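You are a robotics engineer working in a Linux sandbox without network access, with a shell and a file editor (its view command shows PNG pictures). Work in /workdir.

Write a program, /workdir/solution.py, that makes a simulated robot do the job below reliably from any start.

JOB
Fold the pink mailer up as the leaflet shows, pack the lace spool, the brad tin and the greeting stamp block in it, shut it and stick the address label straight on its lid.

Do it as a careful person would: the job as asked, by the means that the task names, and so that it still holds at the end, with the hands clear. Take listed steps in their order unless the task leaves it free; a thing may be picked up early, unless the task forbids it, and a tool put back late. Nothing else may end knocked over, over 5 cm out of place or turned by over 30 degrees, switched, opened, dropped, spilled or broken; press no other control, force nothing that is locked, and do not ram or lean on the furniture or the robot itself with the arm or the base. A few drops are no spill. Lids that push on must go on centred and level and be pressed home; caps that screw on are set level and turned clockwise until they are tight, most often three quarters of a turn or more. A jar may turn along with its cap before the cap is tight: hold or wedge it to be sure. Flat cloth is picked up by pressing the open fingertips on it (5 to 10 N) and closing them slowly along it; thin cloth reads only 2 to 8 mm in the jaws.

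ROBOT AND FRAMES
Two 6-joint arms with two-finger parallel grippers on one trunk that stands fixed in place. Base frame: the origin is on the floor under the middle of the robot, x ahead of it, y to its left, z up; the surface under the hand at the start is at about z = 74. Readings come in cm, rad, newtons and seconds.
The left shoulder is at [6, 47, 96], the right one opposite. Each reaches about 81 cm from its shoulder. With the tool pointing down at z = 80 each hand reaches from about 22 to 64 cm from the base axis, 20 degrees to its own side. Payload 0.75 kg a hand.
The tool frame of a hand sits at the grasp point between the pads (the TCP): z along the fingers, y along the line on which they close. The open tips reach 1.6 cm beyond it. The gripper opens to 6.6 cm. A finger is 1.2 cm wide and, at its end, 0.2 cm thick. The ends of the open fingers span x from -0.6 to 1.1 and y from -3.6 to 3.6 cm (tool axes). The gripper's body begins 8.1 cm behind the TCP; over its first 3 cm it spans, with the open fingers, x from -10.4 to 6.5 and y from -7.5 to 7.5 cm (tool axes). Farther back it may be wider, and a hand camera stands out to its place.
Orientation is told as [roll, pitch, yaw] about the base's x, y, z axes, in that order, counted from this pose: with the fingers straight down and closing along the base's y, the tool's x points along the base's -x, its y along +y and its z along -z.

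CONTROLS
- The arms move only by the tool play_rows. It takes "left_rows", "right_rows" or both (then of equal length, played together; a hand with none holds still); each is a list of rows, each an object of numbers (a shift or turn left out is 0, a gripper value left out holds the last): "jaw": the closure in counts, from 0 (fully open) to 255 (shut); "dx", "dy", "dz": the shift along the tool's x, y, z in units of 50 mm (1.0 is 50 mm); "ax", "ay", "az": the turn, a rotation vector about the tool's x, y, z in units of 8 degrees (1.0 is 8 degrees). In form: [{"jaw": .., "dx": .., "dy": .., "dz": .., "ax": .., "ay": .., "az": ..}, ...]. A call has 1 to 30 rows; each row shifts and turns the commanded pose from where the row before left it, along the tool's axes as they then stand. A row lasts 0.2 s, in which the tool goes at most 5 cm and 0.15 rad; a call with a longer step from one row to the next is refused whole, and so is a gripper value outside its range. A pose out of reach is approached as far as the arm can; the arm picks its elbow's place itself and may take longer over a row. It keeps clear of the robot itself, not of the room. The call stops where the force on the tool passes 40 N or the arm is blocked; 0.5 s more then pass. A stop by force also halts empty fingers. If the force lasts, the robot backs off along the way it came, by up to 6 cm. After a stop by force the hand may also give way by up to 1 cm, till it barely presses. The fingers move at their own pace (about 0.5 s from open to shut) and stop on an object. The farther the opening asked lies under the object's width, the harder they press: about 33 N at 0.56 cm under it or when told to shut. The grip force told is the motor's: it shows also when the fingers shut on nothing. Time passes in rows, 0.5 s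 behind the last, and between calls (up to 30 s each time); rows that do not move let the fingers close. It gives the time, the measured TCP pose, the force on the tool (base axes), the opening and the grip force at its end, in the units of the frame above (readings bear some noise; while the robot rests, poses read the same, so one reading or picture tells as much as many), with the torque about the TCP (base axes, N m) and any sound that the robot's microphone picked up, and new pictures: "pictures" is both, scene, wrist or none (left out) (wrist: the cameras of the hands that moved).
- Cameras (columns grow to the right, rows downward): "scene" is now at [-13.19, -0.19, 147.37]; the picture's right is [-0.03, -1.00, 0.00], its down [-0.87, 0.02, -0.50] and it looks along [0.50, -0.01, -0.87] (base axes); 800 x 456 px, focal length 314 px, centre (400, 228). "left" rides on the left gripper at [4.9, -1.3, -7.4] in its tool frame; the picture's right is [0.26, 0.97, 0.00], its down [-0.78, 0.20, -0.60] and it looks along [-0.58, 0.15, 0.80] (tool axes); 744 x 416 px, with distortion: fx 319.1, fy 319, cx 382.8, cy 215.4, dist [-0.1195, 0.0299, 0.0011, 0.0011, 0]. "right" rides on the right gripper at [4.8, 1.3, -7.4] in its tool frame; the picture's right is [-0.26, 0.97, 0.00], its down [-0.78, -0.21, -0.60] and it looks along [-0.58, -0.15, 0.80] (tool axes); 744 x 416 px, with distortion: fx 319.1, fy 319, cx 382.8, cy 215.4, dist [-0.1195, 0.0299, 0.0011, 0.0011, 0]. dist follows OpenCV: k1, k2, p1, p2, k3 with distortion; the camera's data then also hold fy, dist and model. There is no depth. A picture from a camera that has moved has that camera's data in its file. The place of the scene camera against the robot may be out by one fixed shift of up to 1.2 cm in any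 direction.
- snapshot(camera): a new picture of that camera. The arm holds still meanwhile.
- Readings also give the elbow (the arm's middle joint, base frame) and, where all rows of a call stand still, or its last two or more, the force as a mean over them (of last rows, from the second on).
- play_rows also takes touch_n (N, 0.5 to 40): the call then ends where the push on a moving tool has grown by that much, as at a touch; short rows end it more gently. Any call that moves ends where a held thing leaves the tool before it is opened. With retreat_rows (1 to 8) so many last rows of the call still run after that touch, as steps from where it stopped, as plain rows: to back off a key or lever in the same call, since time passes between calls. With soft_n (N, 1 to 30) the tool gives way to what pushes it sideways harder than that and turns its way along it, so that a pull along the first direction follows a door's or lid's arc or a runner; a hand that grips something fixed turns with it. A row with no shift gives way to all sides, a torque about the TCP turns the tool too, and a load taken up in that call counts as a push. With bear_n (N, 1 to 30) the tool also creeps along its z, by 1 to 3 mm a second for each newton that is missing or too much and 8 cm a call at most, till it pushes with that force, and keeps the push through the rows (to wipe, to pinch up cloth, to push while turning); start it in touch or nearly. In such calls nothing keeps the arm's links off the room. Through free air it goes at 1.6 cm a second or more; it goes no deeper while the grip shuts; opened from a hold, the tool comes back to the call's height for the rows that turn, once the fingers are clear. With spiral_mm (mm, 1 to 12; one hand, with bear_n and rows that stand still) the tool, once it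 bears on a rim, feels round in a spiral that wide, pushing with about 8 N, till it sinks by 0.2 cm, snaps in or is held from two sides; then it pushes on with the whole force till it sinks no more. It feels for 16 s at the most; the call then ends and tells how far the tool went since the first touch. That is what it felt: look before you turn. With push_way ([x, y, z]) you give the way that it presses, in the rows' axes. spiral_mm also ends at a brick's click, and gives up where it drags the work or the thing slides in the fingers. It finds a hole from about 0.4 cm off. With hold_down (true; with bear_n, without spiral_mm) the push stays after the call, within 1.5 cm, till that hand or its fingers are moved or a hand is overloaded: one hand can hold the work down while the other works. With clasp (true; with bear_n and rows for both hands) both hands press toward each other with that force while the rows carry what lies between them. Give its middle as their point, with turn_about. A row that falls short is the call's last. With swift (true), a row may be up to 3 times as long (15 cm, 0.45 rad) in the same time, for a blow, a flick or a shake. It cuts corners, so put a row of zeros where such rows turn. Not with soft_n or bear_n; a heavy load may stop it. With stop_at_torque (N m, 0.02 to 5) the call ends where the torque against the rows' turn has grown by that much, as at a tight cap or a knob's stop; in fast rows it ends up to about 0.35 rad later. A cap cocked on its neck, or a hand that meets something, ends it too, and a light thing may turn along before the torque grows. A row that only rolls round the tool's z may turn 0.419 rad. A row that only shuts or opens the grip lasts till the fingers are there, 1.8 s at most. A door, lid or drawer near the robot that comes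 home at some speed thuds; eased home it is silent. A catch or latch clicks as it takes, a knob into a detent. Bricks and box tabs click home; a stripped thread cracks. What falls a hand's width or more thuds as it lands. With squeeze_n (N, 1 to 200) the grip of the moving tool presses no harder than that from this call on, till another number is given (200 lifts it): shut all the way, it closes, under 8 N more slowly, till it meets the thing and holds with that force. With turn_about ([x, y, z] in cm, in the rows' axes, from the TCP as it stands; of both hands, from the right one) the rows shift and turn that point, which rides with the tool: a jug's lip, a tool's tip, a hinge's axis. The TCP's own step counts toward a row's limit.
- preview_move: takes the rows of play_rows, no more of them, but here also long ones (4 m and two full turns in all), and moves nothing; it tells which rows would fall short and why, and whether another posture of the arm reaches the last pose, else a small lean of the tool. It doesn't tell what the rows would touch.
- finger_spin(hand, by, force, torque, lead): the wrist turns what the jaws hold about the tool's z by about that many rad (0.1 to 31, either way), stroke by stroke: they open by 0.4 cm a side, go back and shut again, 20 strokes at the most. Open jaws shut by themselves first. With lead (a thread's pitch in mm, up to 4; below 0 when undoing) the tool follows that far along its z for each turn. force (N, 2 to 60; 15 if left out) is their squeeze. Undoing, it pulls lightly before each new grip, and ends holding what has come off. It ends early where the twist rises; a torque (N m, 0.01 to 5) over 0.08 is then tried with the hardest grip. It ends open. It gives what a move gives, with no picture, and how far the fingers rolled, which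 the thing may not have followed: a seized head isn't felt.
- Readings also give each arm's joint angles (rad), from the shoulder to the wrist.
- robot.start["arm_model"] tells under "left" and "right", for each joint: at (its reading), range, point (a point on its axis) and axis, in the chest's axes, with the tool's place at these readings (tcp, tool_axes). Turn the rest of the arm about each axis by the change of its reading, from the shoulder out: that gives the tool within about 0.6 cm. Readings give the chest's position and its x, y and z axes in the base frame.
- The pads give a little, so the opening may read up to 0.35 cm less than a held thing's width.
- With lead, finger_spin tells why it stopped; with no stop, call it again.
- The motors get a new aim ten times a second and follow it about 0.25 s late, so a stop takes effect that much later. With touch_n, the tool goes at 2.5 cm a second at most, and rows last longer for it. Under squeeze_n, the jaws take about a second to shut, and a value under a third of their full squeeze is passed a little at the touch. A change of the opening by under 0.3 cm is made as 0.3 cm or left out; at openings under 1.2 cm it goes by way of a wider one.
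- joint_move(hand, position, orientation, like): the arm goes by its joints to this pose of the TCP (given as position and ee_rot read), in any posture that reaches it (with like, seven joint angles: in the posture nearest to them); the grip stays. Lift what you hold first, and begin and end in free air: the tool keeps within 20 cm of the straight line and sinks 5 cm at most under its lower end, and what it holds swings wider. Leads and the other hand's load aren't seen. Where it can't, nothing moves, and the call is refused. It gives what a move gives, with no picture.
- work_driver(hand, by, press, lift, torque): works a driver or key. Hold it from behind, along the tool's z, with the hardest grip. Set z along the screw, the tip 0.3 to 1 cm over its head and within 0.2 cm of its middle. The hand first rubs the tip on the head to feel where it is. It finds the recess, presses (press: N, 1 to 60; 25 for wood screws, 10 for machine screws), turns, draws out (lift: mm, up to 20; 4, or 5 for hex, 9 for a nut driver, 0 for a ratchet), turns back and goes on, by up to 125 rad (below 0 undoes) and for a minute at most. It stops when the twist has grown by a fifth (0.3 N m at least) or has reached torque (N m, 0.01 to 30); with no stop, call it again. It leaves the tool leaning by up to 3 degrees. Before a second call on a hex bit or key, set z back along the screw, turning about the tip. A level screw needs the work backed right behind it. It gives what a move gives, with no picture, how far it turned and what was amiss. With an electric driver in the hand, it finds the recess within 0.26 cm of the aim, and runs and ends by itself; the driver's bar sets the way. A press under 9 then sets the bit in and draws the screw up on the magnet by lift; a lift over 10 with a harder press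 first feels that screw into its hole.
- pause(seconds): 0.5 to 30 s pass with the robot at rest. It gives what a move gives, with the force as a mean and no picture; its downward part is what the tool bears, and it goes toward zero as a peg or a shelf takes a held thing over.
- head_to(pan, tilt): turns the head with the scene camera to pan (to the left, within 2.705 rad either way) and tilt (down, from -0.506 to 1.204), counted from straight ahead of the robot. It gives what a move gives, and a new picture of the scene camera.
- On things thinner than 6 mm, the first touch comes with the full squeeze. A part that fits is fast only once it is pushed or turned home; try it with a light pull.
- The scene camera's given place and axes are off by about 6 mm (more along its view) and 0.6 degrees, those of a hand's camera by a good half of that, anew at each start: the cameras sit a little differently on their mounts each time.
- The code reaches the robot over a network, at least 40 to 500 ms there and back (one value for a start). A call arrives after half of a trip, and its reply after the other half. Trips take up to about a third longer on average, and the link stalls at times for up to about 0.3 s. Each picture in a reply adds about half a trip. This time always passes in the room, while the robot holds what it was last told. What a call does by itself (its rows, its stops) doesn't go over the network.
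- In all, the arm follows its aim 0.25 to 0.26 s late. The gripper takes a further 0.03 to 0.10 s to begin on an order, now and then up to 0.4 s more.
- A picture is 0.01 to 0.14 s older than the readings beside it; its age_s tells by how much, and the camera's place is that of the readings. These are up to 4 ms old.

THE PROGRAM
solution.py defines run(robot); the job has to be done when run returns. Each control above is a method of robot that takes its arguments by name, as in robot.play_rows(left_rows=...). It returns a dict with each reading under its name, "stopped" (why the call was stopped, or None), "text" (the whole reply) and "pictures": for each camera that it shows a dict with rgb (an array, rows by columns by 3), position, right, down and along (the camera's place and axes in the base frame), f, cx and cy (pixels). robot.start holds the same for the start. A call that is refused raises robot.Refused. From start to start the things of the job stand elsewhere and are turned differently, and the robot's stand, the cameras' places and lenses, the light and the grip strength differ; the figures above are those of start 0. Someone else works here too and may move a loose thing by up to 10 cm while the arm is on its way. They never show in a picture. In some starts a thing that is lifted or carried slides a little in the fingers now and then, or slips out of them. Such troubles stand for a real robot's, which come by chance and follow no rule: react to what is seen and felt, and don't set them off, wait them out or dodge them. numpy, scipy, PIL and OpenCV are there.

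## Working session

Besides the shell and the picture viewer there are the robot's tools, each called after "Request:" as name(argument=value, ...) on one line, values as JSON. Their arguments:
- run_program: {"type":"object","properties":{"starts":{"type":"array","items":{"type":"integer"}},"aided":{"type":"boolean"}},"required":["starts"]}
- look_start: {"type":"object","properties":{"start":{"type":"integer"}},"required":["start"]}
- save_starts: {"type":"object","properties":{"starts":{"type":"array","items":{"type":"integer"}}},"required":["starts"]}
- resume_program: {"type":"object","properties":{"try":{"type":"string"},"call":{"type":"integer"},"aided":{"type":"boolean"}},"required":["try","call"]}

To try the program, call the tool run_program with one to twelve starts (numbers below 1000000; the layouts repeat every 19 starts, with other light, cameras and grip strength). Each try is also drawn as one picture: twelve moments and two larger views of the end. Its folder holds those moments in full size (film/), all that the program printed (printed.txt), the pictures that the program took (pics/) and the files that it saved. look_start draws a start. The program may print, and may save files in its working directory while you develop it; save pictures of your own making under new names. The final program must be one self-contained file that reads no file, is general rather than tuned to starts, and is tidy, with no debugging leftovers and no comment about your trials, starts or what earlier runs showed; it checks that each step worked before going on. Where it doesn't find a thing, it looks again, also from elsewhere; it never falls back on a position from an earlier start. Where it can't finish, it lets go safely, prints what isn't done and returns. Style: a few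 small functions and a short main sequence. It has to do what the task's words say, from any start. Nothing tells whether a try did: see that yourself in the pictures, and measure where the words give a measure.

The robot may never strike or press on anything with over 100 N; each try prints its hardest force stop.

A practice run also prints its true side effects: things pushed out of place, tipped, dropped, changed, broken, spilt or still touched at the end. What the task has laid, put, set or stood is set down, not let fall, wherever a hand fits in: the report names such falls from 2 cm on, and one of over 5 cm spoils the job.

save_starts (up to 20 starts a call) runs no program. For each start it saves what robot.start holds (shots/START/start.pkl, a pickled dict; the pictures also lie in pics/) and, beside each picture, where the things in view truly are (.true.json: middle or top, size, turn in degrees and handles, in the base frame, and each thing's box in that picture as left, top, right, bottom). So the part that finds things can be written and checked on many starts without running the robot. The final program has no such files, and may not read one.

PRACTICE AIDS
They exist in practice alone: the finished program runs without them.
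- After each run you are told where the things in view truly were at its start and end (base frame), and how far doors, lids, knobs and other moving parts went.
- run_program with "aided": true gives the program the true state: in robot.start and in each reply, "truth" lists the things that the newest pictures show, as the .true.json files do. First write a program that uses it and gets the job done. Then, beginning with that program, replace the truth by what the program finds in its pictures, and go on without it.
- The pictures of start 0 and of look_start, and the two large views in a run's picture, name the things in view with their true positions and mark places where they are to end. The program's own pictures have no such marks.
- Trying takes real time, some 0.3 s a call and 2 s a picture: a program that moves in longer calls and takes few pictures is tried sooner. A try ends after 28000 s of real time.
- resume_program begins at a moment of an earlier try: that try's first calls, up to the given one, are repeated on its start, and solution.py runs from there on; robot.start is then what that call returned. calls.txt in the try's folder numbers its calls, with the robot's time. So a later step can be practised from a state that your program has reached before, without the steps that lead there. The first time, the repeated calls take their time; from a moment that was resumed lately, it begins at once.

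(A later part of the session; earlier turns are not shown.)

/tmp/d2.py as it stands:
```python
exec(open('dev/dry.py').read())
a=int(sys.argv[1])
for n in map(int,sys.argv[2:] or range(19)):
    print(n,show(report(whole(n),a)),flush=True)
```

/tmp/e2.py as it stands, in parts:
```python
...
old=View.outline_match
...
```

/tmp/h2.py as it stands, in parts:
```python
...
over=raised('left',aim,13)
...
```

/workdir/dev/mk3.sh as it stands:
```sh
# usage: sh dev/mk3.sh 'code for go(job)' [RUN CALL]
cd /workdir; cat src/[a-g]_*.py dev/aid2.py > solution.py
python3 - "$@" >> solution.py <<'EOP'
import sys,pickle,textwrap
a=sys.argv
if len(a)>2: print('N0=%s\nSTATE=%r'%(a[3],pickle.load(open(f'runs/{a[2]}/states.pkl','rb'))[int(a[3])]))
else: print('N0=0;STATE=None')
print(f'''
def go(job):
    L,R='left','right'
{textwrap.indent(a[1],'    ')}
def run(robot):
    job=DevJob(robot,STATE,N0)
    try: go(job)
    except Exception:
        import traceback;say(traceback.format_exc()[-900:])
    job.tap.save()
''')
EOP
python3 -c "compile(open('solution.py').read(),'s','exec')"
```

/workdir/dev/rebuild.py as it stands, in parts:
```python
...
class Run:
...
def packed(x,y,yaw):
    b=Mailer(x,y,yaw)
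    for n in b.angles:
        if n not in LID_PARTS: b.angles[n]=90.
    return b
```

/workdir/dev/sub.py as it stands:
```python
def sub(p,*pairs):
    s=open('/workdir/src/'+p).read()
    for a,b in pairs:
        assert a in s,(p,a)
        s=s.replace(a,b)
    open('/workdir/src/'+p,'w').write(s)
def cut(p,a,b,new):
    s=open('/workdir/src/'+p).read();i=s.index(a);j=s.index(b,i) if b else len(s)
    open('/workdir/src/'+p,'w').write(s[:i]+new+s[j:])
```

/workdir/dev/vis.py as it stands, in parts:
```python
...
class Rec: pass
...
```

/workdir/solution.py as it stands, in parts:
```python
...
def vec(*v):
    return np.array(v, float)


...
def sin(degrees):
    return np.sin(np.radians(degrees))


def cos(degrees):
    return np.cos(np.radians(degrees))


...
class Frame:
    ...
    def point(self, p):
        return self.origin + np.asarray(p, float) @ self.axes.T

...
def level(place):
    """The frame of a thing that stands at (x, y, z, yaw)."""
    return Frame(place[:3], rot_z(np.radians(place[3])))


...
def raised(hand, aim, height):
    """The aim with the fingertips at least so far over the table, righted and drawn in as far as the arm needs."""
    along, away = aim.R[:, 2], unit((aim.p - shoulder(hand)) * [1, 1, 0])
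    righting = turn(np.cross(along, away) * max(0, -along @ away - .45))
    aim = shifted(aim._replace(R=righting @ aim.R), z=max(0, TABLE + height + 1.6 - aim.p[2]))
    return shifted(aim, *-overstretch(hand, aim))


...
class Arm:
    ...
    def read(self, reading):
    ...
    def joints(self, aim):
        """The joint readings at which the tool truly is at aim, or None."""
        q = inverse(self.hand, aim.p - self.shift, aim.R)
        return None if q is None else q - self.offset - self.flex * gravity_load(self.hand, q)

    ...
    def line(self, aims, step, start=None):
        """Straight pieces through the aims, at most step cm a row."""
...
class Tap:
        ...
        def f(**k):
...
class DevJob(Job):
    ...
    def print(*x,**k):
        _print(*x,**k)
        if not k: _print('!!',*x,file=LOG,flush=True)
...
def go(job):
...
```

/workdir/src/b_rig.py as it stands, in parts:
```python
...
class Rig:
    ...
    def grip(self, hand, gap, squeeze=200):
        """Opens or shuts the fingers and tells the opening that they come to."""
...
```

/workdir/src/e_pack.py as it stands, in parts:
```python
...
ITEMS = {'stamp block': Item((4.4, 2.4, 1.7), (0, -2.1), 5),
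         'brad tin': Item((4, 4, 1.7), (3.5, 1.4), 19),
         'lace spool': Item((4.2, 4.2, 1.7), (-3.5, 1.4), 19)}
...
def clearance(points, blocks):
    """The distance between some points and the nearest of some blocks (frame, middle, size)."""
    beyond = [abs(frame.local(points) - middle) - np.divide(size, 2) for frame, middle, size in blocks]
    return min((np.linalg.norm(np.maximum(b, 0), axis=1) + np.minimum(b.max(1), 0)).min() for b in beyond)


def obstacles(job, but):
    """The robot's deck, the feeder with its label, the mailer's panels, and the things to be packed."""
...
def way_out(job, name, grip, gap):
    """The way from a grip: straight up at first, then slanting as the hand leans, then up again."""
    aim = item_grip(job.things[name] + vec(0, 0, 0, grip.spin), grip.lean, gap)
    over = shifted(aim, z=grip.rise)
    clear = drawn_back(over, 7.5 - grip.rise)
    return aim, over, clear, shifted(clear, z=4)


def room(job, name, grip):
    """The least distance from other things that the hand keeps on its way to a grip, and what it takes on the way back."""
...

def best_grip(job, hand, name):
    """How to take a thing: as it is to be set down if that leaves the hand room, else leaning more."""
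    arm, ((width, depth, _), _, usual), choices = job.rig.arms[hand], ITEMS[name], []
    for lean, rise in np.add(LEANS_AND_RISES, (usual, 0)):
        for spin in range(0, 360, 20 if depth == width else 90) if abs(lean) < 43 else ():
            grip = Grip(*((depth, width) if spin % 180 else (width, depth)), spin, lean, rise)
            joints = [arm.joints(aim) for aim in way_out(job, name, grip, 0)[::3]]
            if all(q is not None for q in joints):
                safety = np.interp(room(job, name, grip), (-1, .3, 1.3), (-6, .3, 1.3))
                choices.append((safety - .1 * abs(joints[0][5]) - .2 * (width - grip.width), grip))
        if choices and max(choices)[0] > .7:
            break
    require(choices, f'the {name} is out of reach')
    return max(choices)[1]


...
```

```bash
cd /workdir; cp dev/final_111.py solution.py; cp src/e_pack.py /tmp/e_pack_old.py; python3 - <<'E'
exec(open('dev/sub.py').read())
sub('e_pack.py',
('''def best_grip(job, hand, name):
''','''def workable(q):
    """Whether joint angles exist and keep the wrist bent; near a straight wrist the forearm would have to flip over."""
    return q is not None and q[4] > .25 and abs(q[3]) < 2.6


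def best_grip(job, hand, name):
'''),
('''for aim in way_out(job, name, grip, 0)[::3]]
            if all(q is not None for q in joints):''','''for aim in way_out(job, name, grip, 0)]
            if all(map(workable, joints)):'''))
E
cat > /tmp/h3.py <<'E'
exec(open('/workdir/dev/rebuild.py').read())
new=best_grip
exec(open('/tmp/e_pack_old.py').read());old=best_grip
r=Run('112_start134')
job=Rec();job.rig=Rec();job.rig.arms=r.arms
exec(open('/tmp/cal.txt').read())
arm=r.arms['left'];job.box=packed(37.9,-.2,-91)
rng=np.random.default_rng(int(sys.argv[1]))
labels=[(41.7,28.3,-94),(35.6,25.6,-88),(41,34.8,-87),(46.7,27.2,-98),(50.8,30.4,-93),(39.6,29.4,-92)]
def path_q(name,g):
    way=way_out(job,name,g,0);aims=arm.line([*way[1:],raised('left',way[3],13)],.5,start=way[0])
    q=np.array([arm.joints(a) for a in aims]);return q[:,4].min(),abs(np.diff(q[:,3])).max(),abs(q[:,3]).max()
t0=time.time();n=0;worst=[]
while time.time()-t0<420:
    lx,ly,la=labels[0] if n==0 else labels[rng.integers(6)];f=level((lx,ly,74.5,la))
    job.things={'label':vec(lx,ly,82,la),'lace spool':vec(*f.point((-4.7,-11.8,0)),0),'brad tin':vec(*f.point((4.7,-11.8,0)),0),'stamp block':vec(*f.point((0,-6.85,0)),la)}
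    k=1 if n==0 else rng.integers(3);name=list(ITEMS)[k]
    for o in list(ITEMS)[:k]: job.things[o]=vec(35.5,0,74.3,-90)
    a=rng.uniform(0,7);job.things[name][:2]+=rng.uniform(4,10)*vec(np.cos(a),np.sin(a))
    if n==0: job.things[name][:2]=36.58,31.78
    if clearance(job.things[name][None,:3]+(0,0,.8),obstacles(job,name))<2.4: continue
    n+=1;go=old(job,'left',name)
    if all(workable(arm.joints(a)) for a in way_out(job,name,go,0)): worst.append(path_q(name,go));continue
    gn=new(job,'left',name);worst.append(path_q(name,gn))
    print(name,job.things[name][:2],'old',tuple(map(int,go[2:])),'%.2f'%room(job,name,go),vec(*path_q(name,go)),'new',tuple(map(int,gn[2:])),'%.2f'%room(job,name,gn),vec(*path_q(name,gn)),flush=True)
w=np.array(worst);print(n,'cases; least bend',np.sort(w[:,0])[:3],'most roll per 5mm',np.sort(w[:,1])[-3:],'most roll',np.sort(w[:,2])[-3:])
E
(OMP_NUM_THREADS=1 python3 /tmp/h3.py 0 > /tmp/o1 2>&1 & OMP_NUM_THREADS=1 python3 /tmp/h3.py 1 > /tmp/o2 2>&1; wait); cat /tmp/o1 /tmp/o2
```

```text
brad tin [36.58 31.78] old (240, 34, 3) 0.90 [0.07 0.4  3.03] new (220, 34, 3) 0.45 [0.36 0.06 2.22]
brad tin [46.25 31.31] old (260, 34, 1) 1.06 [0.17 0.11 2.28] new (280, 34, 1) 1.04 [0.39 0.03 1.49]
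brad tin [35.35 29.67] old (260, 19, 3) 1.29 [0.2  0.06 0.77] new (220, 34, 3) 0.85 [0.32 0.08 2.38]
lace spool [34.92 35.42] old (280, 19, 3) 0.89 [0.26 0.06 0.96] new (220, 34, 1) 0.97 [0.45 0.05 2.14]
lace spool [38.31 36.16] old (260, 34, 3) 0.29 [0.15 0.18 2.76] new (60, -11, 3) 0.29 [0.35 0.01 0.17]
lace spool [34.15 34.94] old (220, 19, 3) 1.36 [0.22 0.08 1.12] new (220, 34, 3) 1.68 [0.42 0.06 2.2 ]
lace spool [32.34 33.83] old (60, -11, 3) 0.60 [0.25 0.   0.1 ] new (220, 34, 3) 0.60 [0.4  0.07 2.35]
lace spool [33.27 33.11] old (240, 19, 3) 1.21 [0.04 0.27 0.78] new (280, 19, 3) 1.11 [0.29 0.05 0.95]
brad tin [34.   34.06] old (260, 19, 3) 1.66 [0.12 0.15 1.07] new (80, -11, 3) 1.08 [0.29 0.01 0.15]
lace spool [36.34 31.4 ] old (240, 34, 3) 0.98 [0.06 0.49 3.06] new (220, 34, 3) 0.83 [0.36 0.07 2.25]
lace spool [36.47 38.83] old (240, 34, 1) 0.70 [0.29 0.1  2.61] new (280, 34, 3) 0.18 [0.39 0.06 2.18]
lace spool [29.69 30.03] old (60, -11, 1) 0.78 [0.25 0.01 0.04] new (80, -11, 1) 0.79 [0.29 0.02 0.29]
brad tin [41.81 29.28] old (240, 34, 3) 0.77 [0.07 0.34 2.95] new (260, 34, 1) 1.48 [0.25 0.08 2.22]
stamp block [36.29 36.46] old (0, 20, 3) 1.62 [0.13 0.14 1.12] new (270, 20, 3) 1.23 [0.6  0.01 0.69]
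stamp block [42.43 32.7 ] old (0, 35, 3) 1.32 [0.22 0.1  2.44] new (180, -10, 3) -0.12 [0.47 0.   0.06]
brad tin [45.46 26.43] old (260, 34, 3) 0.96 [0.23 0.06 1.86] new (280, 34, 3) 0.94 [0.46 0.03 1.28]
brad tin [44.98 30.51] old (260, 34, 3) 1.35 [0.19 0.1  2.25] new (100, -21, 1) 1.08 [0.4  0.02 0.59]
lace spool [33.66 29.58] old (80, -21, 1) 1.44 [0.19 0.09 1.11] new (100, -21, 1) 1.22 [0.36 0.04 0.92]
brad tin [35.15 30.22] old (260, 19, 3) 1.19 [0.19 0.07 0.8 ] new (220, 34, 3) 0.87 [0.33 0.08 2.37]
stamp block [34.63 35.89] old (0, 20, 3) 0.84 [0.15 0.13 1.27] new (180, -35, 1) 1.46 [0.36 0.08 2.41]
lace spool [34.51 36.75] old (280, 19, 3) 1.27 [0.23 0.07 1.04] new (220, 34, 3) 1.43 [0.45 0.05 2.09]
brad tin [40.99 28.58] old (240, 34, 3) 1.21 [0.04 0.54 3.04] new (260, 34, 3) 1.07 [0.26 0.08 2.18]
lace spool [34.33 38.79] old (260, 19, 3) 1.41 [0.05 0.43 1.35] new (220, 19, 3) 1.17 [0.26 0.07 1.12]
brad tin [33.8  32.79] old (260, 19, 3) 1.71 [0.14 0.12 1.02] new (300, 19, 3) 1.15 [0.45 0.03 0.74]
lace spool [45.09 33.24] old (260, 34, 3) 1.31 [0.14 0.14 2.51] new (280, 34, 3) 1.29 [0.37 0.04 1.63]
stamp block [46.38 35.99] old (0, 35, 3) 1.24 [0.19 0.1  2.38] new (270, 42, 1) -0.03 [1.   0.01 0.95]
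stamp block [45.1  35.16] old (0, 20, 3) 1.58 [0.25 0.02 0.38] new (0, 42, 1) 0.62 [0.29 0.07 2.56]
brad tin [44.76 32.92] old (260, 19, 3) 1.07 [0.26 0.01 0.22] new (80, -11, 3) 0.77 [0.48 0.   0.04]
brad tin [36.77 30.25] old (80, -21, 1) 0.83 [0.18 0.08 0.89] new (220, 34, 1) 0.64 [0.35 0.07 2.28]
lace spool [28.31 31.02] old (200, 19, 3) 1.13 [0.26 0.08 1.25] new (180, 34, 3) 0.79 [0.6  0.03 1.42]
lace spool [29.26 29.43] old (200, 19, 3) 0.98 [0.25 0.07 1.16] new (340, 19, 3) 0.85 [0.75 0.01 0.39]
stamp block [46.3  34.89] old (0, 35, 3) 1.10 [0.21 0.09 2.29] new (0, 42, 1) 1.27 [0.28 0.07 2.55]
stamp block [37.06 34.72] old (180, -25, 3) 1.06 [0.17 0.12 1.76] new (180, -35, 1) 1.49 [0.31 0.09 2.42]
stamp block [38.41 36.84] old (0, 35, 3) 0.91 [0.23 0.11 2.59] new (270, 35, 3) 1.19 [0.82 0.01 0.94]
lace spool [34.74 35.21] old (280, 19, 3) 1.05 [0.26 0.06 0.96] new (220, 34, 1) 0.91 [0.44 0.06 2.16]
lace spool [40.25 28.62] old (260, 19, 3) 1.26 [0.26 0.03 0.47] new (280, 19, 3) 1.03 [0.4  0.02 0.61]
lace spool [45.03 28.4 ] old (260, 34, 3) 1.22 [0.21 0.08 2.05] new (280, 34, 3) 1.21 [0.43 0.03 1.38]
lace spool [34.54 43.02] old (260, 19, 3) 2.45 [0.03 1.11 2.02] new (180, 19, 3) 2.07 [0.6  0.01 0.66]
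stamp block [44.51 35.76] old (0, 42, 1) 0.69 [0.18 0.12 2.79] new (270, 42, 1) 0.69 [1.03 0.01 0.91]
brad tin [34.1  34.06] old (260, 19, 3) 1.73 [0.12 0.14 1.05] new (280, 19, 3) 0.86 [0.28 0.06 0.95]
brad tin [45.43 29.44] old (260, 34, 3) 0.97 [0.2  0.09 2.13] new (280, 34, 3) 0.95 [0.42 0.03 1.42]
stamp block [36.25 33.77] old (0, 20, 3) 1.46 [0.17 0.09 1.  ] new (180, -35, 1) 1.02 [0.35 0.08 2.35]
stamp block [41.23 35.51] old (0, 20, 3) 1.21 [0.16 0.05 0.46] new (180, -10, 3) 1.24 [0.43 0.   0.04]
stamp block [45.64 36.03] old (0, 20, 3) 1.09 [0.24 0.02 0.34] new (270, 42, 1) 0.44 [0.99 0.01 0.96]
stamp block [44.08 35.06] old (0, 20, 3) 1.17 [0.23 0.03 0.43] new (180, -10, 3) 1.55 [0.49 0.   0.06]
brad tin [33.12 31.37] old (260, 19, 3) 1.03 [0.17 0.1  1.02] new (280, 19, 3) 0.86 [0.32 0.05 0.89]
stamp block [43.44 35.11] old (0, 35, 3) 0.97 [0.16 0.14 2.62] new (270, 42, 1) 1.05 [1.   0.01 0.94]
brad tin [33.81 28.08] old (240, 19, 3) 1.47 [0.1  0.05 0.28] new (320, 34, 3) 1.13 [0.86 0.01 0.76]
stamp block [35.98 34.78] old (0, 20, 3) 1.65 [0.16 0.11 1.07] new (180, -10, 3) 0.83 [0.35 0.01 0.14]
stamp block [35.26 35.64] old (0, 20, 3) 1.03 [0.14 0.13 1.2 ] new (180, -10, 3) 1.42 [0.33 0.01 0.14]
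brad tin [34.38 28.16] old (260, 19, 3) 1.06 [0.22 0.06 0.79] new (320, 34, 3) 0.87 [0.86 0.01 0.76]
lace spool [34.31 43.98] old (260, 19, 3) 2.22 [0.04 0.7  2.  ] new (160, 19, 3) 1.43 [0.73 0.01 0.5 ]
brad tin [41.16 29.07] old (240, 34, 3) 1.13 [0.06 0.42 3.  ] new (260, 34, 3) 1.11 [0.25 0.08 2.22]
brad tin [35.47 29.17] old (260, 19, 3) 1.15 [0.21 0.06 0.75] new (280, 19, 3) 0.93 [0.36 0.03 0.75]
lace spool [32.   31.88] old (220, 19, 3) 1.53 [0.16 0.12 1.23] new (200, 34, 3) 1.36 [0.52 0.04 1.78]
lace spool [37.28 31.25] old (240, 34, 1) 0.98 [0.07 0.41 3.03] new (260, 34, 1) 0.98 [0.28 0.09 2.4 ]
lace spool [36.24 37.67] old (240, 34, 3) 0.53 [0.24 0.12 2.69] new (220, 34, 3) 0.53 [0.46 0.04 1.96]
lace spool [34.76 37.22] old (280, 19, 3) 1.02 [0.23 0.08 1.04] new (220, 34, 3) 1.20 [0.46 0.05 2.05]
brad tin [34.42 30.08] old (80, -21, 1) 0.84 [0.18 0.09 1.08] new (220, 34, 1) 0.48 [0.34 0.08 2.42]
brad tin [45.27 27.03] old (260, 34, 3) 1.11 [0.23 0.07 1.92] new (280, 34, 3) 1.09 [0.45 0.03 1.31]
lace spool [30.22 27.59] old (80, -21, 1) 1.08 [0.24 0.08 1.17] new (100, -21, 1) 0.52 [0.4  0.04 0.92]
lace spool [34.9 36.2] old (260, 19, 3) 0.93 [0.09 0.19 1.02] new (220, 34, 3) 0.87 [0.44 0.05 2.1 ]
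lace spool [36.82 29.9 ] old (80, -21, 1) 0.67 [0.19 0.07 0.87] new (260, 34, 3) 0.54 [0.3  0.08 2.3 ]
stamp block [37.1  37.19] old (0, 20, 3) 1.09 [0.12 0.14 1.03] new (270, 20, 3) 2.25 [0.62 0.01 0.67]
lace spool [41.84 28.49] old (240, 34, 1) 1.24 [0.05 0.45 3.01] new (260, 34, 1) 1.24 [0.26 0.08 2.16]
lace spool [34.39 35.62] old (220, 19, 3) 1.84 [0.23 0.08 1.11] new (200, 19, 3) 0.94 [0.38 0.04 0.92]
lace spool [32.74 34.89] old (240, 19, 3) 1.44 [0.05 0.44 1.5 ] new (200, 19, 3) 1.20 [0.35 0.04 0.99]
lace spool [40.94 29.47] old (240, 34, 3) 1.27 [0.06 0.38 2.99] new (260, 34, 3) 1.35 [0.25 0.08 2.25]
lace spool [31.77 33.34] old (60, -11, 3) 0.16 [0.24 0.   0.08] new (200, 34, 3) 0.16 [0.54 0.04 1.73]
brad tin [42.49 29.26] old (240, 19, 3) 1.48 [0.23 0.01 0.17] new (320, 19, 3) 1.13 [0.73 0.01 0.47]
lace spool [36.39 37.84] old (240, 34, 3) 0.71 [0.24 0.12 2.68] new (220, 34, 3) 0.71 [0.46 0.04 1.95]
lace spool [36.38 37.85] old (240, 34, 3) 0.71 [0.24 0.12 2.68] new (220, 34, 3) 0.71 [0.46 0.04 1.95]
lace spool [44.88 30.67] old (260, 34, 3) 1.37 [0.19 0.1  2.27] new (280, 34, 3) 1.35 [0.41 0.03 1.5 ]
lace spool [34.14 38.62] old (260, 19, 3) 1.60 [0.05 0.42 1.4 ] new (220, 19, 3) 1.34 [0.26 0.07 1.13]
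brad tin [32.7  33.52] old (240, 19, 3) 1.38 [0.03 0.47 1.15] new (220, 34, 3) 1.06 [0.39 0.07 2.35]
brad tin [44.49 33.46] old (260, 19, 3) 1.35 [0.25 0.01 0.22] new (280, 19, 3) 0.94 [0.36 0.02 0.52]
stamp block [47.37 38.37] old (0, 35, 1) 1.04 [0.14 0.14 2.56] new (270, 42, 1) 1.04 [1.05 0.01 0.91]
brad tin [45.28 31.05] old (260, 34, 3) 1.14 [0.18 0.1  2.29] new (100, -21, 1) 0.80 [0.39 0.02 0.58]
755 cases; least bend [0.25 0.25 0.25] most roll per 5mm [0.09 0.09 0.09] most roll [2.53 2.55 2.56]
brad tin [36.58 31.78] old (240, 34, 3) 0.90 [0.07 0.4  3.03] new (220, 34, 3) 0.45 [0.36 0.06 2.22]
stamp block [33.26 37.46] old (0, 20, 3) 1.20 [0.14 0.17 1.56] new (180, -10, 3) 1.28 [0.28 0.01 0.17]
brad tin [40.11 29.46] old (240, 34, 3) 0.82 [0.05 0.45 3.03] new (220, 34, 3) 0.82 [0.33 0.06 2.09]
lace spool [36.07 37.89] old (240, 34, 3) 0.78 [0.24 0.12 2.68] new (220, 34, 3) 0.78 [0.46 0.04 1.96]
stamp block [34.52 40.92] old (0, 20, 3) 1.78 [0.12 0.19 1.59] new (180, -10, 3) 0.82 [0.29 0.01 0.14]
stamp block [46.33 37.25] old (0, 35, 3) 1.42 [0.17 0.12 2.49] new (270, 42, 1) 0.63 [1.02 0.01 0.93]
stamp block [47.46 38.31] old (0, 35, 1) 0.93 [0.14 0.14 2.55] new (270, 42, 1) 0.93 [1.05 0.01 0.91]
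stamp block [45.44 34.93] old (0, 20, 3) 1.23 [0.25 0.02 0.37] new (0, 42, 1) 0.81 [0.29 0.07 2.55]
brad tin [36.6  29.06] old (80, -21, 1) 0.85 [0.2  0.07 0.86] new (220, 34, 1) 0.51 [0.33 0.07 2.33]
brad tin [35.27 31.17] old (80, -21, 1) 0.22 [0.16 0.1  1.06] new (220, 34, 1) -0.15 [0.37 0.07 2.32]
lace spool [29.12 29.53] old (200, 19, 3) 1.11 [0.25 0.07 1.17] new (340, 19, 3) 0.98 [0.75 0.01 0.39]
lace spool [40.34 29.74] old (260, 19, 3) 1.32 [0.24 0.03 0.46] new (260, 34, 3) 1.91 [0.25 0.08 2.28]
lace spool [31.91 35.26] old (220, 19, 3) 1.19 [0.2  0.11 1.32] new (320, 19, 3) 0.82 [0.54 0.02 0.65]
stamp block [41.23 35.93] old (0, 20, 3) 1.21 [0.15 0.05 0.44] new (180, -10, 3) 1.30 [0.42 0.   0.03]
stamp block [33.04 35.61] old (0, 20, 3) 0.98 [0.16 0.13 1.4 ] new (180, -10, 3) 1.43 [0.3  0.01 0.2 ]
brad tin [35.07 30.73] old (80, -21, 1) 0.28 [0.17 0.1  1.06] new (300, 34, 1) 0.08 [0.64 0.02 1.15]
lace spool [45.69 29.46] old (260, 34, 3) 0.79 [0.19 0.09 2.13] new (280, 34, 1) 1.43 [0.42 0.03 1.41]
lace spool [34.13 40.49] old (260, 19, 3) 2.04 [0.03 0.99 1.86] new (220, 19, 3) 2.25 [0.28 0.06 1.12]
lace spool [46.12 31.96] old (260, 34, 1) 1.14 [0.16 0.12 2.35] new (280, 34, 1) 1.06 [0.38 0.04 1.52]
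lace spool [33.33 30.67] old (260, 19, 3) 1.15 [0.18 0.09 0.96] new (280, 19, 3) 1.00 [0.33 0.04 0.86]
stamp block [34.03 39.64] old (0, 20, 3) 1.36 [0.14 0.17 1.53] new (180, -10, 3) 1.37 [0.29 0.01 0.17]
stamp block [46.  34.4] old (0, 35, 3) 1.32 [0.22 0.09 2.26] new (0, 42, 1) 1.12 [0.3  0.07 2.52]
stamp block [34.7  33.82] old (180, -25, 3) 0.97 [0.22 0.1  1.74] new (180, -35, 1) 1.63 [0.4  0.07 2.27]
lace spool [36.93 33.57] old (220, 19, 3) 1.01 [0.25 0.05 0.9 ] new (220, 34, 3) 1.13 [0.39 0.06 2.13]
lace spool [42.74 30.63] old (240, 34, 1) 0.65 [0.1  0.21 2.81] new (280, 34, 1) 0.10 [0.42 0.03 1.55]
lace spool [32.72 41.08] old (240, 19, 3) 1.43 [0.14 0.18 1.62] new (200, 19, 3) 2.47 [0.42 0.03 0.92]
stamp block [42.96 32.49] old (0, 35, 3) 0.92 [0.21 0.1  2.42] new (180, -10, 3) -0.18 [0.48 0.   0.05]
lace spool [45.37 30.29] old (260, 34, 3) 0.98 [0.19 0.09 2.22] new (280, 34, 3) 0.96 [0.41 0.03 1.46]
brad tin [34.58 29.16] old (80, -21, 1) 0.52 [0.2  0.08 1.02] new (100, -21, 1) 0.50 [0.37 0.04 0.88]
lace spool [34.09 40.61] old (260, 19, 3) 2.01 [0.03 1.08 1.94] new (200, 19, 3) 1.35 [0.43 0.03 0.88]
brad tin [41.88 28.36] old (240, 34, 1) 1.26 [0.05 0.47 3.01] new (260, 34, 1) 1.28 [0.27 0.08 2.14]
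lace spool [31.76 30.82] old (220, 19, 3) 0.97 [0.15 0.13 1.21] new (260, 4, 3) 1.42 [0.45 0.   0.02]
brad tin [45.78 19.82] old (240, 34, 3) 1.49 [0.06 0.25 2.26] new (260, 34, 3) 1.67 [0.31 0.04 1.36]
lace spool [34.66 35.48] old (220, 19, 3) 1.56 [0.23 0.07 1.09] new (220, 34, 3) 1.56 [0.43 0.06 2.15]
stamp block [34.14 35.09] old (0, 20, 3) 1.30 [0.17 0.12 1.26] new (180, -35, 1) 1.17 [0.39 0.08 2.36]
brad tin [33.32 28.88] old (260, 19, 3) 1.18 [0.21 0.07 0.88] new (280, 19, 3) 1.04 [0.36 0.03 0.8 ]
lace spool [33.93 37.11] old (260, 19, 3) 1.79 [0.08 0.28 1.3 ] new (220, 34, 3) 2.00 [0.46 0.05 2.09]
brad tin [40.96 29.09] old (240, 34, 3) 1.29 [0.05 0.43 3.01] new (260, 34, 3) 0.99 [0.25 0.08 2.22]
brad tin [35.89 28.74] old (80, -21, 1) 1.44 [0.2  0.07 0.9 ] new (100, -21, 1) 1.02 [0.37 0.03 0.83]
lace spool [45.24 34.26] old (260, 34, 3) 1.23 [0.12 0.17 2.6 ] new (280, 34, 3) 1.22 [0.36 0.04 1.69]
lace spool [32.95 39.32] old (240, 19, 3) 1.66 [0.11 0.22 1.62] new (220, 19, 3) 2.56 [0.26 0.08 1.21]
lace spool [36.28 32.58] old (240, 34, 3) 1.08 [0.09 0.32 2.99] new (220, 34, 3) 0.94 [0.38 0.06 2.2 ]
stamp block [35.24 41.08] old (0, 20, 3) 1.07 [0.12 0.19 1.49] new (270, 42, 1) 1.11 [0.88 0.02 1.05]
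lace spool [44.7  34.45] old (260, 19, 3) 1.12 [0.24 0.01 0.19] new (220, 19, 3) 0.92 [0.39 0.02 0.62]
lace spool [32.85 36.17] old (240, 19, 3) 1.56 [0.07 0.35 1.6 ] new (300, 19, 3) 1.39 [0.39 0.04 0.86]
stamp block [36.06 35.25] old (0, 20, 3) 1.71 [0.15 0.12 1.09] new (180, -10, 3) 0.79 [0.35 0.01 0.13]
brad tin [33.3  28.84] old (260, 19, 3) 1.20 [0.21 0.07 0.88] new (280, 19, 3) 1.02 [0.37 0.03 0.8 ]
stamp block [33.97 38.58] old (0, 20, 3) 1.14 [0.16 0.14 1.44] new (180, -10, 3) 1.48 [0.3  0.01 0.19]
lace spool [38.07 35.56] old (260, 34, 3) 0.49 [0.16 0.16 2.72] new (60, -11, 3) 0.49 [0.34 0.01 0.16]
lace spool [34.37 37.69] old (280, 19, 3) 1.36 [0.22 0.08 1.09] new (220, 34, 3) 1.57 [0.46 0.05 2.04]
lace spool [33.38 34.89] old (240, 19, 3) 1.35 [0.06 0.34 1.27] new (280, 19, 3) 1.29 [0.26 0.07 1.02]
lace spool [32.84 31.81] old (220, 19, 3) 0.99 [0.17 0.1  1.14] new (220, 34, 3) 1.20 [0.36 0.08 2.43]
lace spool [28.15 31.14] old (200, 19, 3) 0.97 [0.26 0.08 1.26] new (180, 34, 3) 0.99 [0.6  0.03 1.42]
lace spool [35.94 34.95] old (240, 34, 1) 0.92 [0.16 0.19 2.86] new (300, 34, 1) 0.74 [0.58 0.03 1.33]
lace spool [29.96 30.88] old (220, 19, 3) 1.07 [0.13 0.18 1.44] new (80, -11, 3) 0.75 [0.28 0.02 0.28]
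stamp block [36.52 42.03] old (180, -35, 1) 1.29 [0.24 0.13 2.67] new (270, 42, 1) 1.12 [0.9  0.01 1.01]
lace spool [33.32 39.35] old (240, 19, 3) 2.03 [0.11 0.21 1.55] new (220, 19, 3) 2.22 [0.26 0.07 1.18]
brad tin [34.33 33.7 ] old (260, 19, 3) 1.40 [0.13 0.13 1.  ] new (280, 19, 3) 1.04 [0.28 0.05 0.93]
brad tin [45.89 26.79] old (260, 34, 1) 1.19 [0.23 0.07 1.87] new (280, 34, 1) 1.19 [0.45 0.03 1.29]
stamp block [45.44 35.75] old (0, 20, 3) 1.28 [0.24 0.02 0.35] new (180, -10, 3) 0.33 [0.51 0.   0.04]
lace spool [35.15 31.68] old (80, -21, 1) 0.27 [0.16 0.11 1.1 ] new (220, 34, 1) -0.08 [0.38 0.07 2.31]
brad tin [33.22 29.94] old (260, 19, 3) 1.13 [0.19 0.08 0.94] new (280, 19, 3) 0.96 [0.35 0.04 0.83]
lace spool [33.87 39.63] old (260, 19, 3) 1.78 [0.04 0.65 1.72] new (220, 19, 3) 1.85 [0.27 0.07 1.14]
lace spool [31.94 33.36] old (220, 19, 3) 2.34 [0.18 0.12 1.29] new (200, 19, 3) 0.93 [0.33 0.05 1.03]
stamp block [41.18 34.54] old (0, 20, 3) 1.29 [0.17 0.05 0.49] new (180, -10, 3) 1.15 [0.43 0.   0.05]
brad tin [29.68 26.9 ] old (80, -21, 1) 1.46 [0.25 0.07 1.15] new (100, -21, 1) 1.19 [0.41 0.03 0.9 ]
lace spool [36.64 33.69] old (220, 19, 3) 1.10 [0.24 0.06 0.92] new (220, 34, 3) 1.41 [0.4  0.06 2.14]
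lace spool [35.48 29.21] old (260, 19, 3) 1.07 [0.21 0.06 0.75] new (280, 19, 3) 1.02 [0.36 0.03 0.75]
787 cases; least bend [0.25 0.25 0.26] most roll per 5mm [0.09 0.09 0.09] most roll [2.51 2.52 2.55]
```

```bash
cd /workdir; python3 - <<'E'
exec(open('dev/sub.py').read())
sub('e_pack.py',('q[4] > .25 and abs(q[3]) < 2.6','q[4] > .16 and abs(q[3]) < 2.6'),
('''                choices.append((safety - .1 * abs(joints[0][5]) - .2 * (width - grip.width), grip))
''','''                strain = .1 * abs(joints[0][5]) + 4 * max(0, *(.27 - q[4] for q in joints))
                choices.append((safety - strain - .2 * (width - grip.width), grip))
'''))
E
sh dev/mk3.sh "$(cat /tmp/cal.txt /tmp/st134.txt)
job.park(L);steps(job,12)
job.height=13
for x,y,spin,lean,rise in ((33.12,31.37,260,19,3),(32,31.88,220,19,3),(34.42,30.08,80,-21,1)):
    job.things['brad tin']=vec(x,y,74.5,0);g=Grip(4,4,spin,lean,rise);a=job.rig.arms[L];way=way_out(job,'brad tin',g,6)
    try:
        job.travel(L,way[2]);ok=[job.rig.move(L,way[1],free=True),job.rig.move(L,way[0],step=.5,touch_n=25)];err=a.true_pose()[0]-way[0].p
        ok.append(job.rig.move(L,*way[1:]));job.park(L);print(round(min(a.joints(w)[4] for w in way),2),ok,err.round(2))
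    except Failed as e: print(e);job.withdraw()" && echo built
```

```text
built
```

Request:
resume_program(try="112_start134", call=320, aided=true)

```text
start 134: the program ran to its end; ended at 1229 s after 173 calls; force stops 0; side effects: none; picture: runs/114_start134/film.png
truly, at the start (base frame, cm): pink mailer middle [33.2, -6.1, 74.1], turned -127.0 degrees; lace spool middle [30.2, 33.8, 75.3], turned 86.0 degrees; pink mailer inside top [33.5, -6.4, 74.3], turned -127.0 degrees; brad tin middle [29.5, 24.4, 75.3], turned -94.0 degrees; greeting stamp block middle [34.8, 28.7, 75.3], turned -94.0 degrees; address label middle [41.7, 28.2, 82.0], turned -94.0 degrees; pink mailer left outer wall middle [40.8, 3.8, 74.1], turned to -0.0 degrees (shut 90.0, open 0.0); pink mailer front wall middle [26.2, -0.8, 74.1], turned to 0.0 degrees (shut 90.0, open 0.0); pink mailer left front ear middle [33.3, 8.3, 74.1], turned to -0.0 degrees (shut 90.0, open 0.0); pink mailer left wall top middle [42.9, 6.6, 74.1], turned to 0.0 degrees (shut 90.0, open 0.0); pink mailer back wall middle [40.2, -11.5, 74.1], turned to -0.0 degrees (shut 90.0, open 0.0); pink mailer left back ear middle [47.1, -2.3, 74.1], turned to 0.0 degrees (shut 90.0, open 0.0); pink mailer left inner wall middle [45.0, 9.3, 74.1], turned to 0.0 degrees (shut 90.0, open 0.0); pink mailer right outer wall middle [25.6, -16.1, 74.1], turned to -0.0 degrees (shut 90.0, open 0.0); label feeder middle [45.7, 27.9, 78.2], turned -94.0 degrees; pink mailer right back ear middle [33.1, -20.5, 74.1], turned to 0.0 degrees (shut 90.0, open 0.0)
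truly, at the end (base frame, cm): address label middle [37.8, -2.1, 80.4], turned -91.0 degrees; pink mailer left wall top middle [37.8, 8.7, 80.5], turned to 85.6 degrees (shut 90.0, open 0.0); label feeder middle [46.0, 27.9, 78.2], turned -94.0 degrees; pink mailer right wall top middle [37.6, -9.3, 80.5], turned to 87.1 degrees (shut 90.0, open 0.0); brown project board middle [39.9, 28.3, 74.2], turned -94.0 degrees; pink mailer left outer wall middle [37.8, 9.1, 77.3], turned to 89.6 degrees (shut 90.0, open 0.0); pink mailer left inner wall middle [37.8, 8.4, 77.4], turned to 93.7 degrees (shut 90.0, open 0.0); pink mailer left lid wing middle [37.9, 7.4, 78.0], turned to 102.9 degrees (shut 90.0, open 0.0); pink mailer right outer wall middle [37.6, -9.6, 77.3], turned to 89.6 degrees (shut 90.0, open 0.0); pink mailer right inner wall middle [37.6, -8.9, 77.4], turned to 92.2 degrees (shut 90.0, open 0.0); pink mailer right lid wing middle [37.7, -8.0, 77.9], turned to 102.9 degrees (shut 90.0, open 0.0); pink t-shirt middle [45.8, -40.4, 77.3], its own corners (two of the hem, then the upper outer ends) [[43.4, -43.3, 74.1], [44.4, -37.4, 74.1], [42.8, -31.5, 74.1], [50.4, -45.0, 74.1]], the middle of its top edge [47.2, -37.7, 80.0], 19% lying open; pink mailer lid middle [37.7, -0.3, 80.2], turned to 91.5 degrees (shut 90.0, open 0.0); brick chimney middle [45.5, 41.5, 75.7], turned -82.0 degrees; pink mailer back wall middle [43.3, -0.3, 77.3], turned to 90.9 degrees (shut 90.0, open 0.0); pink mailer front wall middle [32.0, -0.2, 77.3], turned to 89.4 degrees (shut 90.0, open 0.0)
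truly, parts that move: pink mailer left outer wall turns from 90 (shut) to 0 (open) degrees: -0 at the start, -0 to 89.6 on the way, 89.6 at the end; pink mailer front wall turns from 90 (shut) to 0 (open) degrees: 0 at the start, 0 to 90.2 on the way, 89.4 at the end; pink mailer left front ear turns from 90 (shut) to 0 (open) degrees: -0 at the start, -0 to 89.5 on the way, 89.5 at the end; pink mailer left wall top turns from 90 (shut) to 0 (open) degrees: 0 at the start, 0 to 85.6 on the way, 85.6 at the end; pink mailer back wall turns from 90 (shut) to 0 (open) degrees: -0 at the start, -0 to 91.2 on the way, 90.9 at the end; pink mailer left back ear turns from 90 (shut) to 0 (open) degrees: 0 at the start, 0 to 89.5 on the way, 89.5 at the end; pink mailer left inner wall turns from 90 (shut) to 0 (open) degrees: 0 at the start, 0 to 93.8 on the way, 93.7 at the end; pink mailer right outer wall turns from 90 (shut) to 0 (open) degrees: -0 at the start, -0 to 89.6 on the way, 89.6 at the end
0.16 [True, True, True] [-0.17  0.05 -0.11]
0.15 [True, True, True] [-0.13 -0.01 -0.04]
0.17 [True, True, True] [ 0.05 -0.15  0.02]
```

```bash
cd /workdir; tail -22 runs/114_start134/out.txt | grep -c "!!"; grep "^==" runs/114_start134/out.txt | tail -2; cat src/[a-h]_*.py > solution.py && python3 -c "import solution" && awk 'length>140' solution.py | wc -l && cp solution.py dev/final_115.py; diff dev/final_111.py solution.py; timeout 500 python3 /tmp/d2.py 11 0 4 2>&1 | tail -4 | cut -c1-200; cmp solution.py dev/final_115.py && echo ready
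```

```text
3
== 19 pressing the label on from call 131
== end at call 154
0
1055a1056,1060
> def workable(q):
>     """Whether joint angles exist and keep the wrist bent; near a straight wrist the forearm would have to flip over."""
>     return q is not None and q[4] > .16 and abs(q[3]) < 2.6
> 
> 
1062,1063c1067,1068
<             joints = [arm.joints(aim) for aim in way_out(job, name, grip, 0)[::3]]
<             if all(q is not None for q in joints):
---
>             joints = [arm.joints(aim) for aim in way_out(job, name, grip, 0)]
>             if all(map(workable, joints)):
1065c1070,1071
<                 choices.append((safety - .1 * abs(joints[0][5]) - .2 * (width - grip.width), grip))
---
>                 strain = .1 * abs(joints[0][5]) + 4 * max(0, *(.27 - q[4] for q in joints))
>                 choices.append((safety - strain - .2 * (width - grip.width), grip))
  File "<string>", line 1274, in lay_label
  File "<string>", line 1257, in see_label
  File "<string>", line 1242, in match_label
AttributeError: 'NoneType' object has no attribute 'votes'
ready
```

Request:
run_program(starts=[138,139,140,141,142,143,144,145,146,147,148,149])

```text
start 138: the program ran to its end; ended at 1153 s after 486 calls; force stops 1, the hardest at 41 N; side effects: none; picture: runs/115_start138/film.png
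truly, at the start (base frame, cm): pink mailer middle [28.7, -3.7, 74.1], turned -118.0 degrees; lace spool middle [31.9, 34.3, 75.3], turned 80.0 degrees; pink mailer inside top [29.1, -3.9, 74.3], turned -118.0 degrees; brad tin middle [30.2, 25.0, 75.3], turned -100.0 degrees; greeting stamp block middle [36.0, 28.8, 75.3], turned -100.0 degrees; address label middle [42.7, 27.6, 82.0], turned -100.0 degrees; pink mailer left outer wall middle [34.7, 7.3, 74.1], turned to -0.0 degrees (shut 90.0, open 0.0); pink mailer left front ear middle [26.6, 10.5, 74.1], turned to -0.0 degrees (shut 90.0, open 0.0); pink mailer front wall middle [21.0, 0.4, 74.1], turned to 0.0 degrees (shut 90.0, open 0.0); pink mailer left wall top middle [36.3, 10.3, 74.1], turned to 0.0 degrees (shut 90.0, open 0.0); pink mailer left back ear middle [41.8, 2.3, 74.1], turned to 0.0 degrees (shut 90.0, open 0.0); pink mailer left inner wall middle [38.0, 13.3, 74.1], turned to 0.0 degrees (shut 90.0, open 0.0); pink mailer back wall middle [36.5, -7.9, 74.1], turned to -0.0 degrees (shut 90.0, open 0.0); pink mailer right outer wall middle [22.8, -14.7, 74.1], turned to -0.0 degrees (shut 90.0, open 0.0); pink mailer right back ear middle [30.9, -18.0, 74.1], turned to 0.0 degrees (shut 90.0, open 0.0); pink mailer left lid wing middle [49.1, -2.8, 74.1], turned to 0.0 degrees (shut 90.0, open 0.0)
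truly, at the end (base frame, cm): address label middle [37.6, -1.5, 80.4], turned -89.0 degrees; pink mailer right wall top middle [38.0, -8.6, 80.5], turned to 86.1 degrees (shut 90.0, open 0.0); label feeder middle [46.6, 26.9, 78.2], turned -100.0 degrees; pink mailer left wall top middle [37.7, 9.5, 80.5], turned to 88.9 degrees (shut 90.0, open 0.0); brown project board middle [40.6, 27.9, 74.2], turned -100.0 degrees; pink mailer right outer wall middle [38.1, -8.9, 77.3], turned to 89.6 degrees (shut 90.0, open 0.0); pink mailer left outer wall middle [37.7, 9.8, 77.3], turned to 89.6 degrees (shut 90.0, open 0.0); pink mailer right inner wall middle [38.0, -8.2, 77.4], turned to 93.2 degrees (shut 90.0, open 0.0); pink mailer left inner wall middle [37.8, 9.1, 77.4], turned to 90.4 degrees (shut 90.0, open 0.0); pink mailer right lid wing middle [38.1, -7.2, 77.9], turned to 102.8 degrees (shut 90.0, open 0.0); pink mailer left lid wing middle [37.9, 8.1, 78.0], turned to 102.9 degrees (shut 90.0, open 0.0); pink t-shirt middle [45.8, -40.4, 77.3], its own corners (two of the hem, then the upper outer ends) [[43.4, -43.3, 74.1], [44.4, -37.4, 74.1], [42.8, -31.5, 74.1], [50.4, -45.0, 74.1]], the middle of its top edge [47.2, -37.7, 80.0], 19% lying open; pink mailer lid middle [38.0, 0.4, 80.2], turned to 91.5 degrees (shut 90.0, open 0.0); brick chimney middle [45.5, 41.5, 75.7], turned -82.0 degrees; pink mailer back wall middle [43.5, 0.5, 77.3], turned to 90.9 degrees (shut 90.0, open 0.0); pink mailer front wall middle [32.2, 0.3, 77.3], turned to 89.4 degrees (shut 90.0, open 0.0)
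truly, parts that move: pink mailer left outer wall turns from 90 (shut) to 0 (open) degrees: -0 at the start, -0 to 90.4 on the way, 89.6 at the end; pink mailer left front ear turns from 90 (shut) to 0 (open) degrees: -0 at the start, -66.2 to 151.6 on the way, 89.5 at the end; pink mailer front wall turns from 90 (shut) to 0 (open) degrees: 0 at the start, 0 to 157.3 on the way, 89.4 at the end; pink mailer left wall top turns from 90 (shut) to 0 (open) degrees: 0 at the start, 0 to 98.2 on the way, 88.9 at the end; pink mailer left back ear turns from 90 (shut) to 0 (open) degrees: 0 at the start, 0 to 156.4 on the way, 89.5 at the end; pink mailer left inner wall turns from 90 (shut) to 0 (open) degrees: 0 at the start, 0 to 109.7 on the way, 90.4 at the end; pink mailer back wall turns from 90 (shut) to 0 (open) degrees: -0 at the start, -0 to 91.2 on the way, 90.9 at the end; pink mailer right outer wall turns from 90 (shut) to 0 (open) degrees: -0 at the start, -0 to 90.4 on the way, 89.6 at the end
packing the brad tin: the fingers missed the brad tin
The mailer is folded, packed, shut and labelled.

start 139: the program ran to its end; ended at 1150 s after 452 calls; force stops 0; side effects: none; picture: runs/115_start139/film.png
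truly, at the start (base frame, cm): pink mailer middle [27.6, -1.4, 74.1], turned -75.0 degrees; lace spool middle [26.2, 35.4, 75.3], turned 85.0 degrees; pink mailer inside top [28.0, -1.3, 74.3], turned -75.0 degrees; brad tin middle [25.5, 26.0, 75.3], turned -95.0 degrees; greeting stamp block middle [30.8, 30.3, 75.3], turned -95.0 degrees; address label middle [37.7, 29.8, 82.0], turned -95.0 degrees; pink mailer back wall middle [36.1, 0.9, 74.1], turned to -0.0 degrees (shut 90.0, open 0.0); pink mailer lid middle [44.5, 3.0, 74.1], turned to -0.0 degrees (shut 90.0, open 0.0); pink mailer right back ear middle [38.9, -10.3, 74.1], turned to 0.0 degrees (shut 90.0, open 0.0); pink mailer left back ear middle [33.1, 11.9, 74.1], turned to 0.0 degrees (shut 90.0, open 0.0); pink mailer right lid wing middle [47.2, -7.1, 74.1], turned to 0.0 degrees (shut 90.0, open 0.0); pink mailer left lid wing middle [41.8, 13.2, 74.1], turned to 0.0 degrees (shut 90.0, open 0.0); pink mailer right outer wall middle [30.7, -13.5, 74.1], turned to -0.0 degrees (shut 90.0, open 0.0); pink mailer left outer wall middle [24.4, 10.7, 74.1], turned to -0.0 degrees (shut 90.0, open 0.0); little shop counter middle [41.0, 49.5, 75.7], turned -85.0 degrees; little dress form middle [41.0, 57.0, 77.5], turned 90.0 degrees
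truly, at the end (base frame, cm): address label middle [37.9, -1.3, 80.4], turned -90.0 degrees; label feeder middle [41.7, 29.4, 78.2], turned -95.0 degrees; pink mailer right wall top middle [38.1, -8.4, 80.5], turned to 82.5 degrees (shut 90.0, open 0.0); pink mailer left wall top middle [38.0, 9.6, 80.5], turned to 82.4 degrees (shut 90.0, open 0.0); pink mailer right outer wall middle [38.1, -8.7, 77.3], turned to 89.6 degrees (shut 90.0, open 0.0); brown project board middle [35.6, 29.9, 74.2], turned -95.0 degrees; pink mailer left outer wall middle [38.0, 10.0, 77.3], turned to 89.6 degrees (shut 90.0, open 0.0); pink mailer right inner wall middle [38.1, -8.0, 77.4], turned to 96.8 degrees (shut 90.0, open 0.0); pink mailer right lid wing middle [38.2, -7.1, 78.0], turned to 103.0 degrees (shut 90.0, open 0.0); pink mailer left inner wall middle [38.0, 9.3, 77.4], turned to 96.9 degrees (shut 90.0, open 0.0); pink mailer left lid wing middle [38.2, 8.3, 78.0], turned to 102.9 degrees (shut 90.0, open 0.0); pink t-shirt middle [40.8, -40.4, 77.3], its own corners (two of the hem, then the upper outer ends) [[38.4, -43.3, 74.1], [39.4, -37.4, 74.1], [37.8, -31.5, 74.1], [45.4, -45.0, 74.1]], the middle of its top edge [42.2, -37.7, 80.0], 19% lying open; brick chimney middle [40.5, 41.5, 75.7], turned -82.0 degrees; pink mailer lid middle [38.1, 0.6, 80.2], turned to 91.4 degrees (shut 90.0, open 0.0); little street lamp middle [47.0, 43.0, 77.8], turned 90.0 degrees; pink mailer tuck flap middle [32.7, 0.6, 77.2], turned to 88.1 degrees (shut 90.0, open 0.0)
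truly, parts that move: pink mailer back wall turns from 90 (shut) to 0 (open) degrees: -0 at the start, -0 to 91.2 on the way, 91 at the end; pink mailer lid turns from 90 (shut) to 0 (open) degrees: -0 at the start, -0.4 to 91.5 on the way, 91.4 at the end; pink mailer right back ear turns from 90 (shut) to 0 (open) degrees: 0 at the start, -0.1 to 154.5 on the way, 89.5 at the end; pink mailer left back ear turns from 90 (shut) to 0 (open) degrees: 0 at the start, 0 to 151.4 on the way, 89.5 at the end; pink mailer right lid wing turns from 90 (shut) to 0 (open) degrees: 0 at the start, -9.1 to 172 on the way, 103 at the end; pink mailer left lid wing turns from 90 (shut) to 0 (open) degrees: 0 at the start, 0 to 172 on the way, 102.9 at the end; pink mailer right outer wall turns from 90 (shut) to 0 (open) degrees: -0 at the start, -0 to 90.4 on the way, 89.6 at the end; pink mailer left outer wall turns from 90 (shut) to 0 (open) degrees: -0 at the start, -0 to 90.3 on the way, 89.6 at the end
The mailer is folded, packed, shut and labelled.

start 140: the program ran to its end; ended at 1120 s after 471 calls; force stops 1, the hardest at 51 N; side effects: none; picture: runs/115_start140/film.png
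truly, at the start (base frame, cm): pink mailer middle [27.9, -1.7, 74.1], turned -64.0 degrees; lace spool middle [29.5, 39.1, 75.3], turned 83.0 degrees; pink mailer inside top [28.2, -1.5, 74.3], turned -64.0 degrees; brad tin middle [28.4, 29.8, 75.3], turned -97.0 degrees; greeting stamp block middle [33.9, 33.8, 75.3], turned -97.0 degrees; address label middle [40.7, 33.0, 82.0], turned -97.0 degrees; label feeder middle [44.7, 32.6, 78.2], turned -97.0 degrees; pink mailer back wall middle [35.8, 2.2, 74.1], turned to -0.0 degrees (shut 90.0, open 0.0); brown project board middle [38.7, 33.3, 74.2], turned -97.0 degrees; pink mailer left outer wall middle [22.3, 9.5, 74.1], turned to -0.0 degrees (shut 90.0, open 0.0); pink mailer left back ear middle [30.5, 12.5, 74.1], turned to 0.0 degrees (shut 90.0, open 0.0); pink mailer front wall middle [20.0, -5.6, 74.1], turned to 0.0 degrees (shut 90.0, open 0.0); brick chimney middle [45.5, 46.5, 75.7], turned -82.0 degrees; pink mailer lid middle [43.5, 6.1, 74.1], turned to -0.0 degrees (shut 90.0, open 0.0); pink mailer right outer wall middle [33.4, -12.9, 74.1], turned to -0.0 degrees (shut 90.0, open 0.0); pink mailer right back ear middle [40.7, -8.1, 74.1], turned to 0.0 degrees (shut 90.0, open 0.0)
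truly, at the end (base frame, cm): address label middle [37.9, -1.7, 80.4], turned -91.0 degrees; pink mailer right wall top middle [37.5, -8.9, 80.5], turned to 86.1 degrees (shut 90.0, open 0.0); pink mailer left wall top middle [37.8, 9.2, 80.5], turned to 85.1 degrees (shut 90.0, open 0.0); label feeder middle [45.0, 32.5, 78.2], turned -96.0 degrees; pink mailer right outer wall middle [37.5, -9.2, 77.3], turned to 89.6 degrees (shut 90.0, open 0.0); pink mailer left outer wall middle [37.8, 9.5, 77.3], turned to 89.6 degrees (shut 90.0, open 0.0); pink mailer right inner wall middle [37.5, -8.5, 77.4], turned to 93.2 degrees (shut 90.0, open 0.0); pink mailer left inner wall middle [37.8, 8.8, 77.4], turned to 94.2 degrees (shut 90.0, open 0.0); pink mailer right lid wing middle [37.6, -7.5, 77.9], turned to 102.9 degrees (shut 90.0, open 0.0); pink mailer left lid wing middle [37.9, 7.8, 78.0], turned to 102.8 degrees (shut 90.0, open 0.0); brown project board middle [38.9, 33.2, 74.2], turned -96.0 degrees; pink t-shirt middle [45.9, -35.5, 77.0], its own corners (two of the hem, then the upper outer ends) [[43.4, -38.3, 74.1], [44.5, -32.4, 74.1], [43.3, -23.0, 74.9], [50.4, -40.0, 74.1]], the middle of its top edge [47.6, -32.9, 79.0], 20% lying open; pink mailer lid middle [37.7, 0.1, 80.2], turned to 91.5 degrees (shut 90.0, open 0.0); pink mailer back wall middle [43.3, 0.0, 77.3], turned to 90.9 degrees (shut 90.0, open 0.0); pink mailer front wall middle [32.0, 0.2, 77.3], turned to 89.4 degrees (shut 90.0, open 0.0); brick chimney middle [45.5, 46.5, 75.7], turned -82.0 degrees
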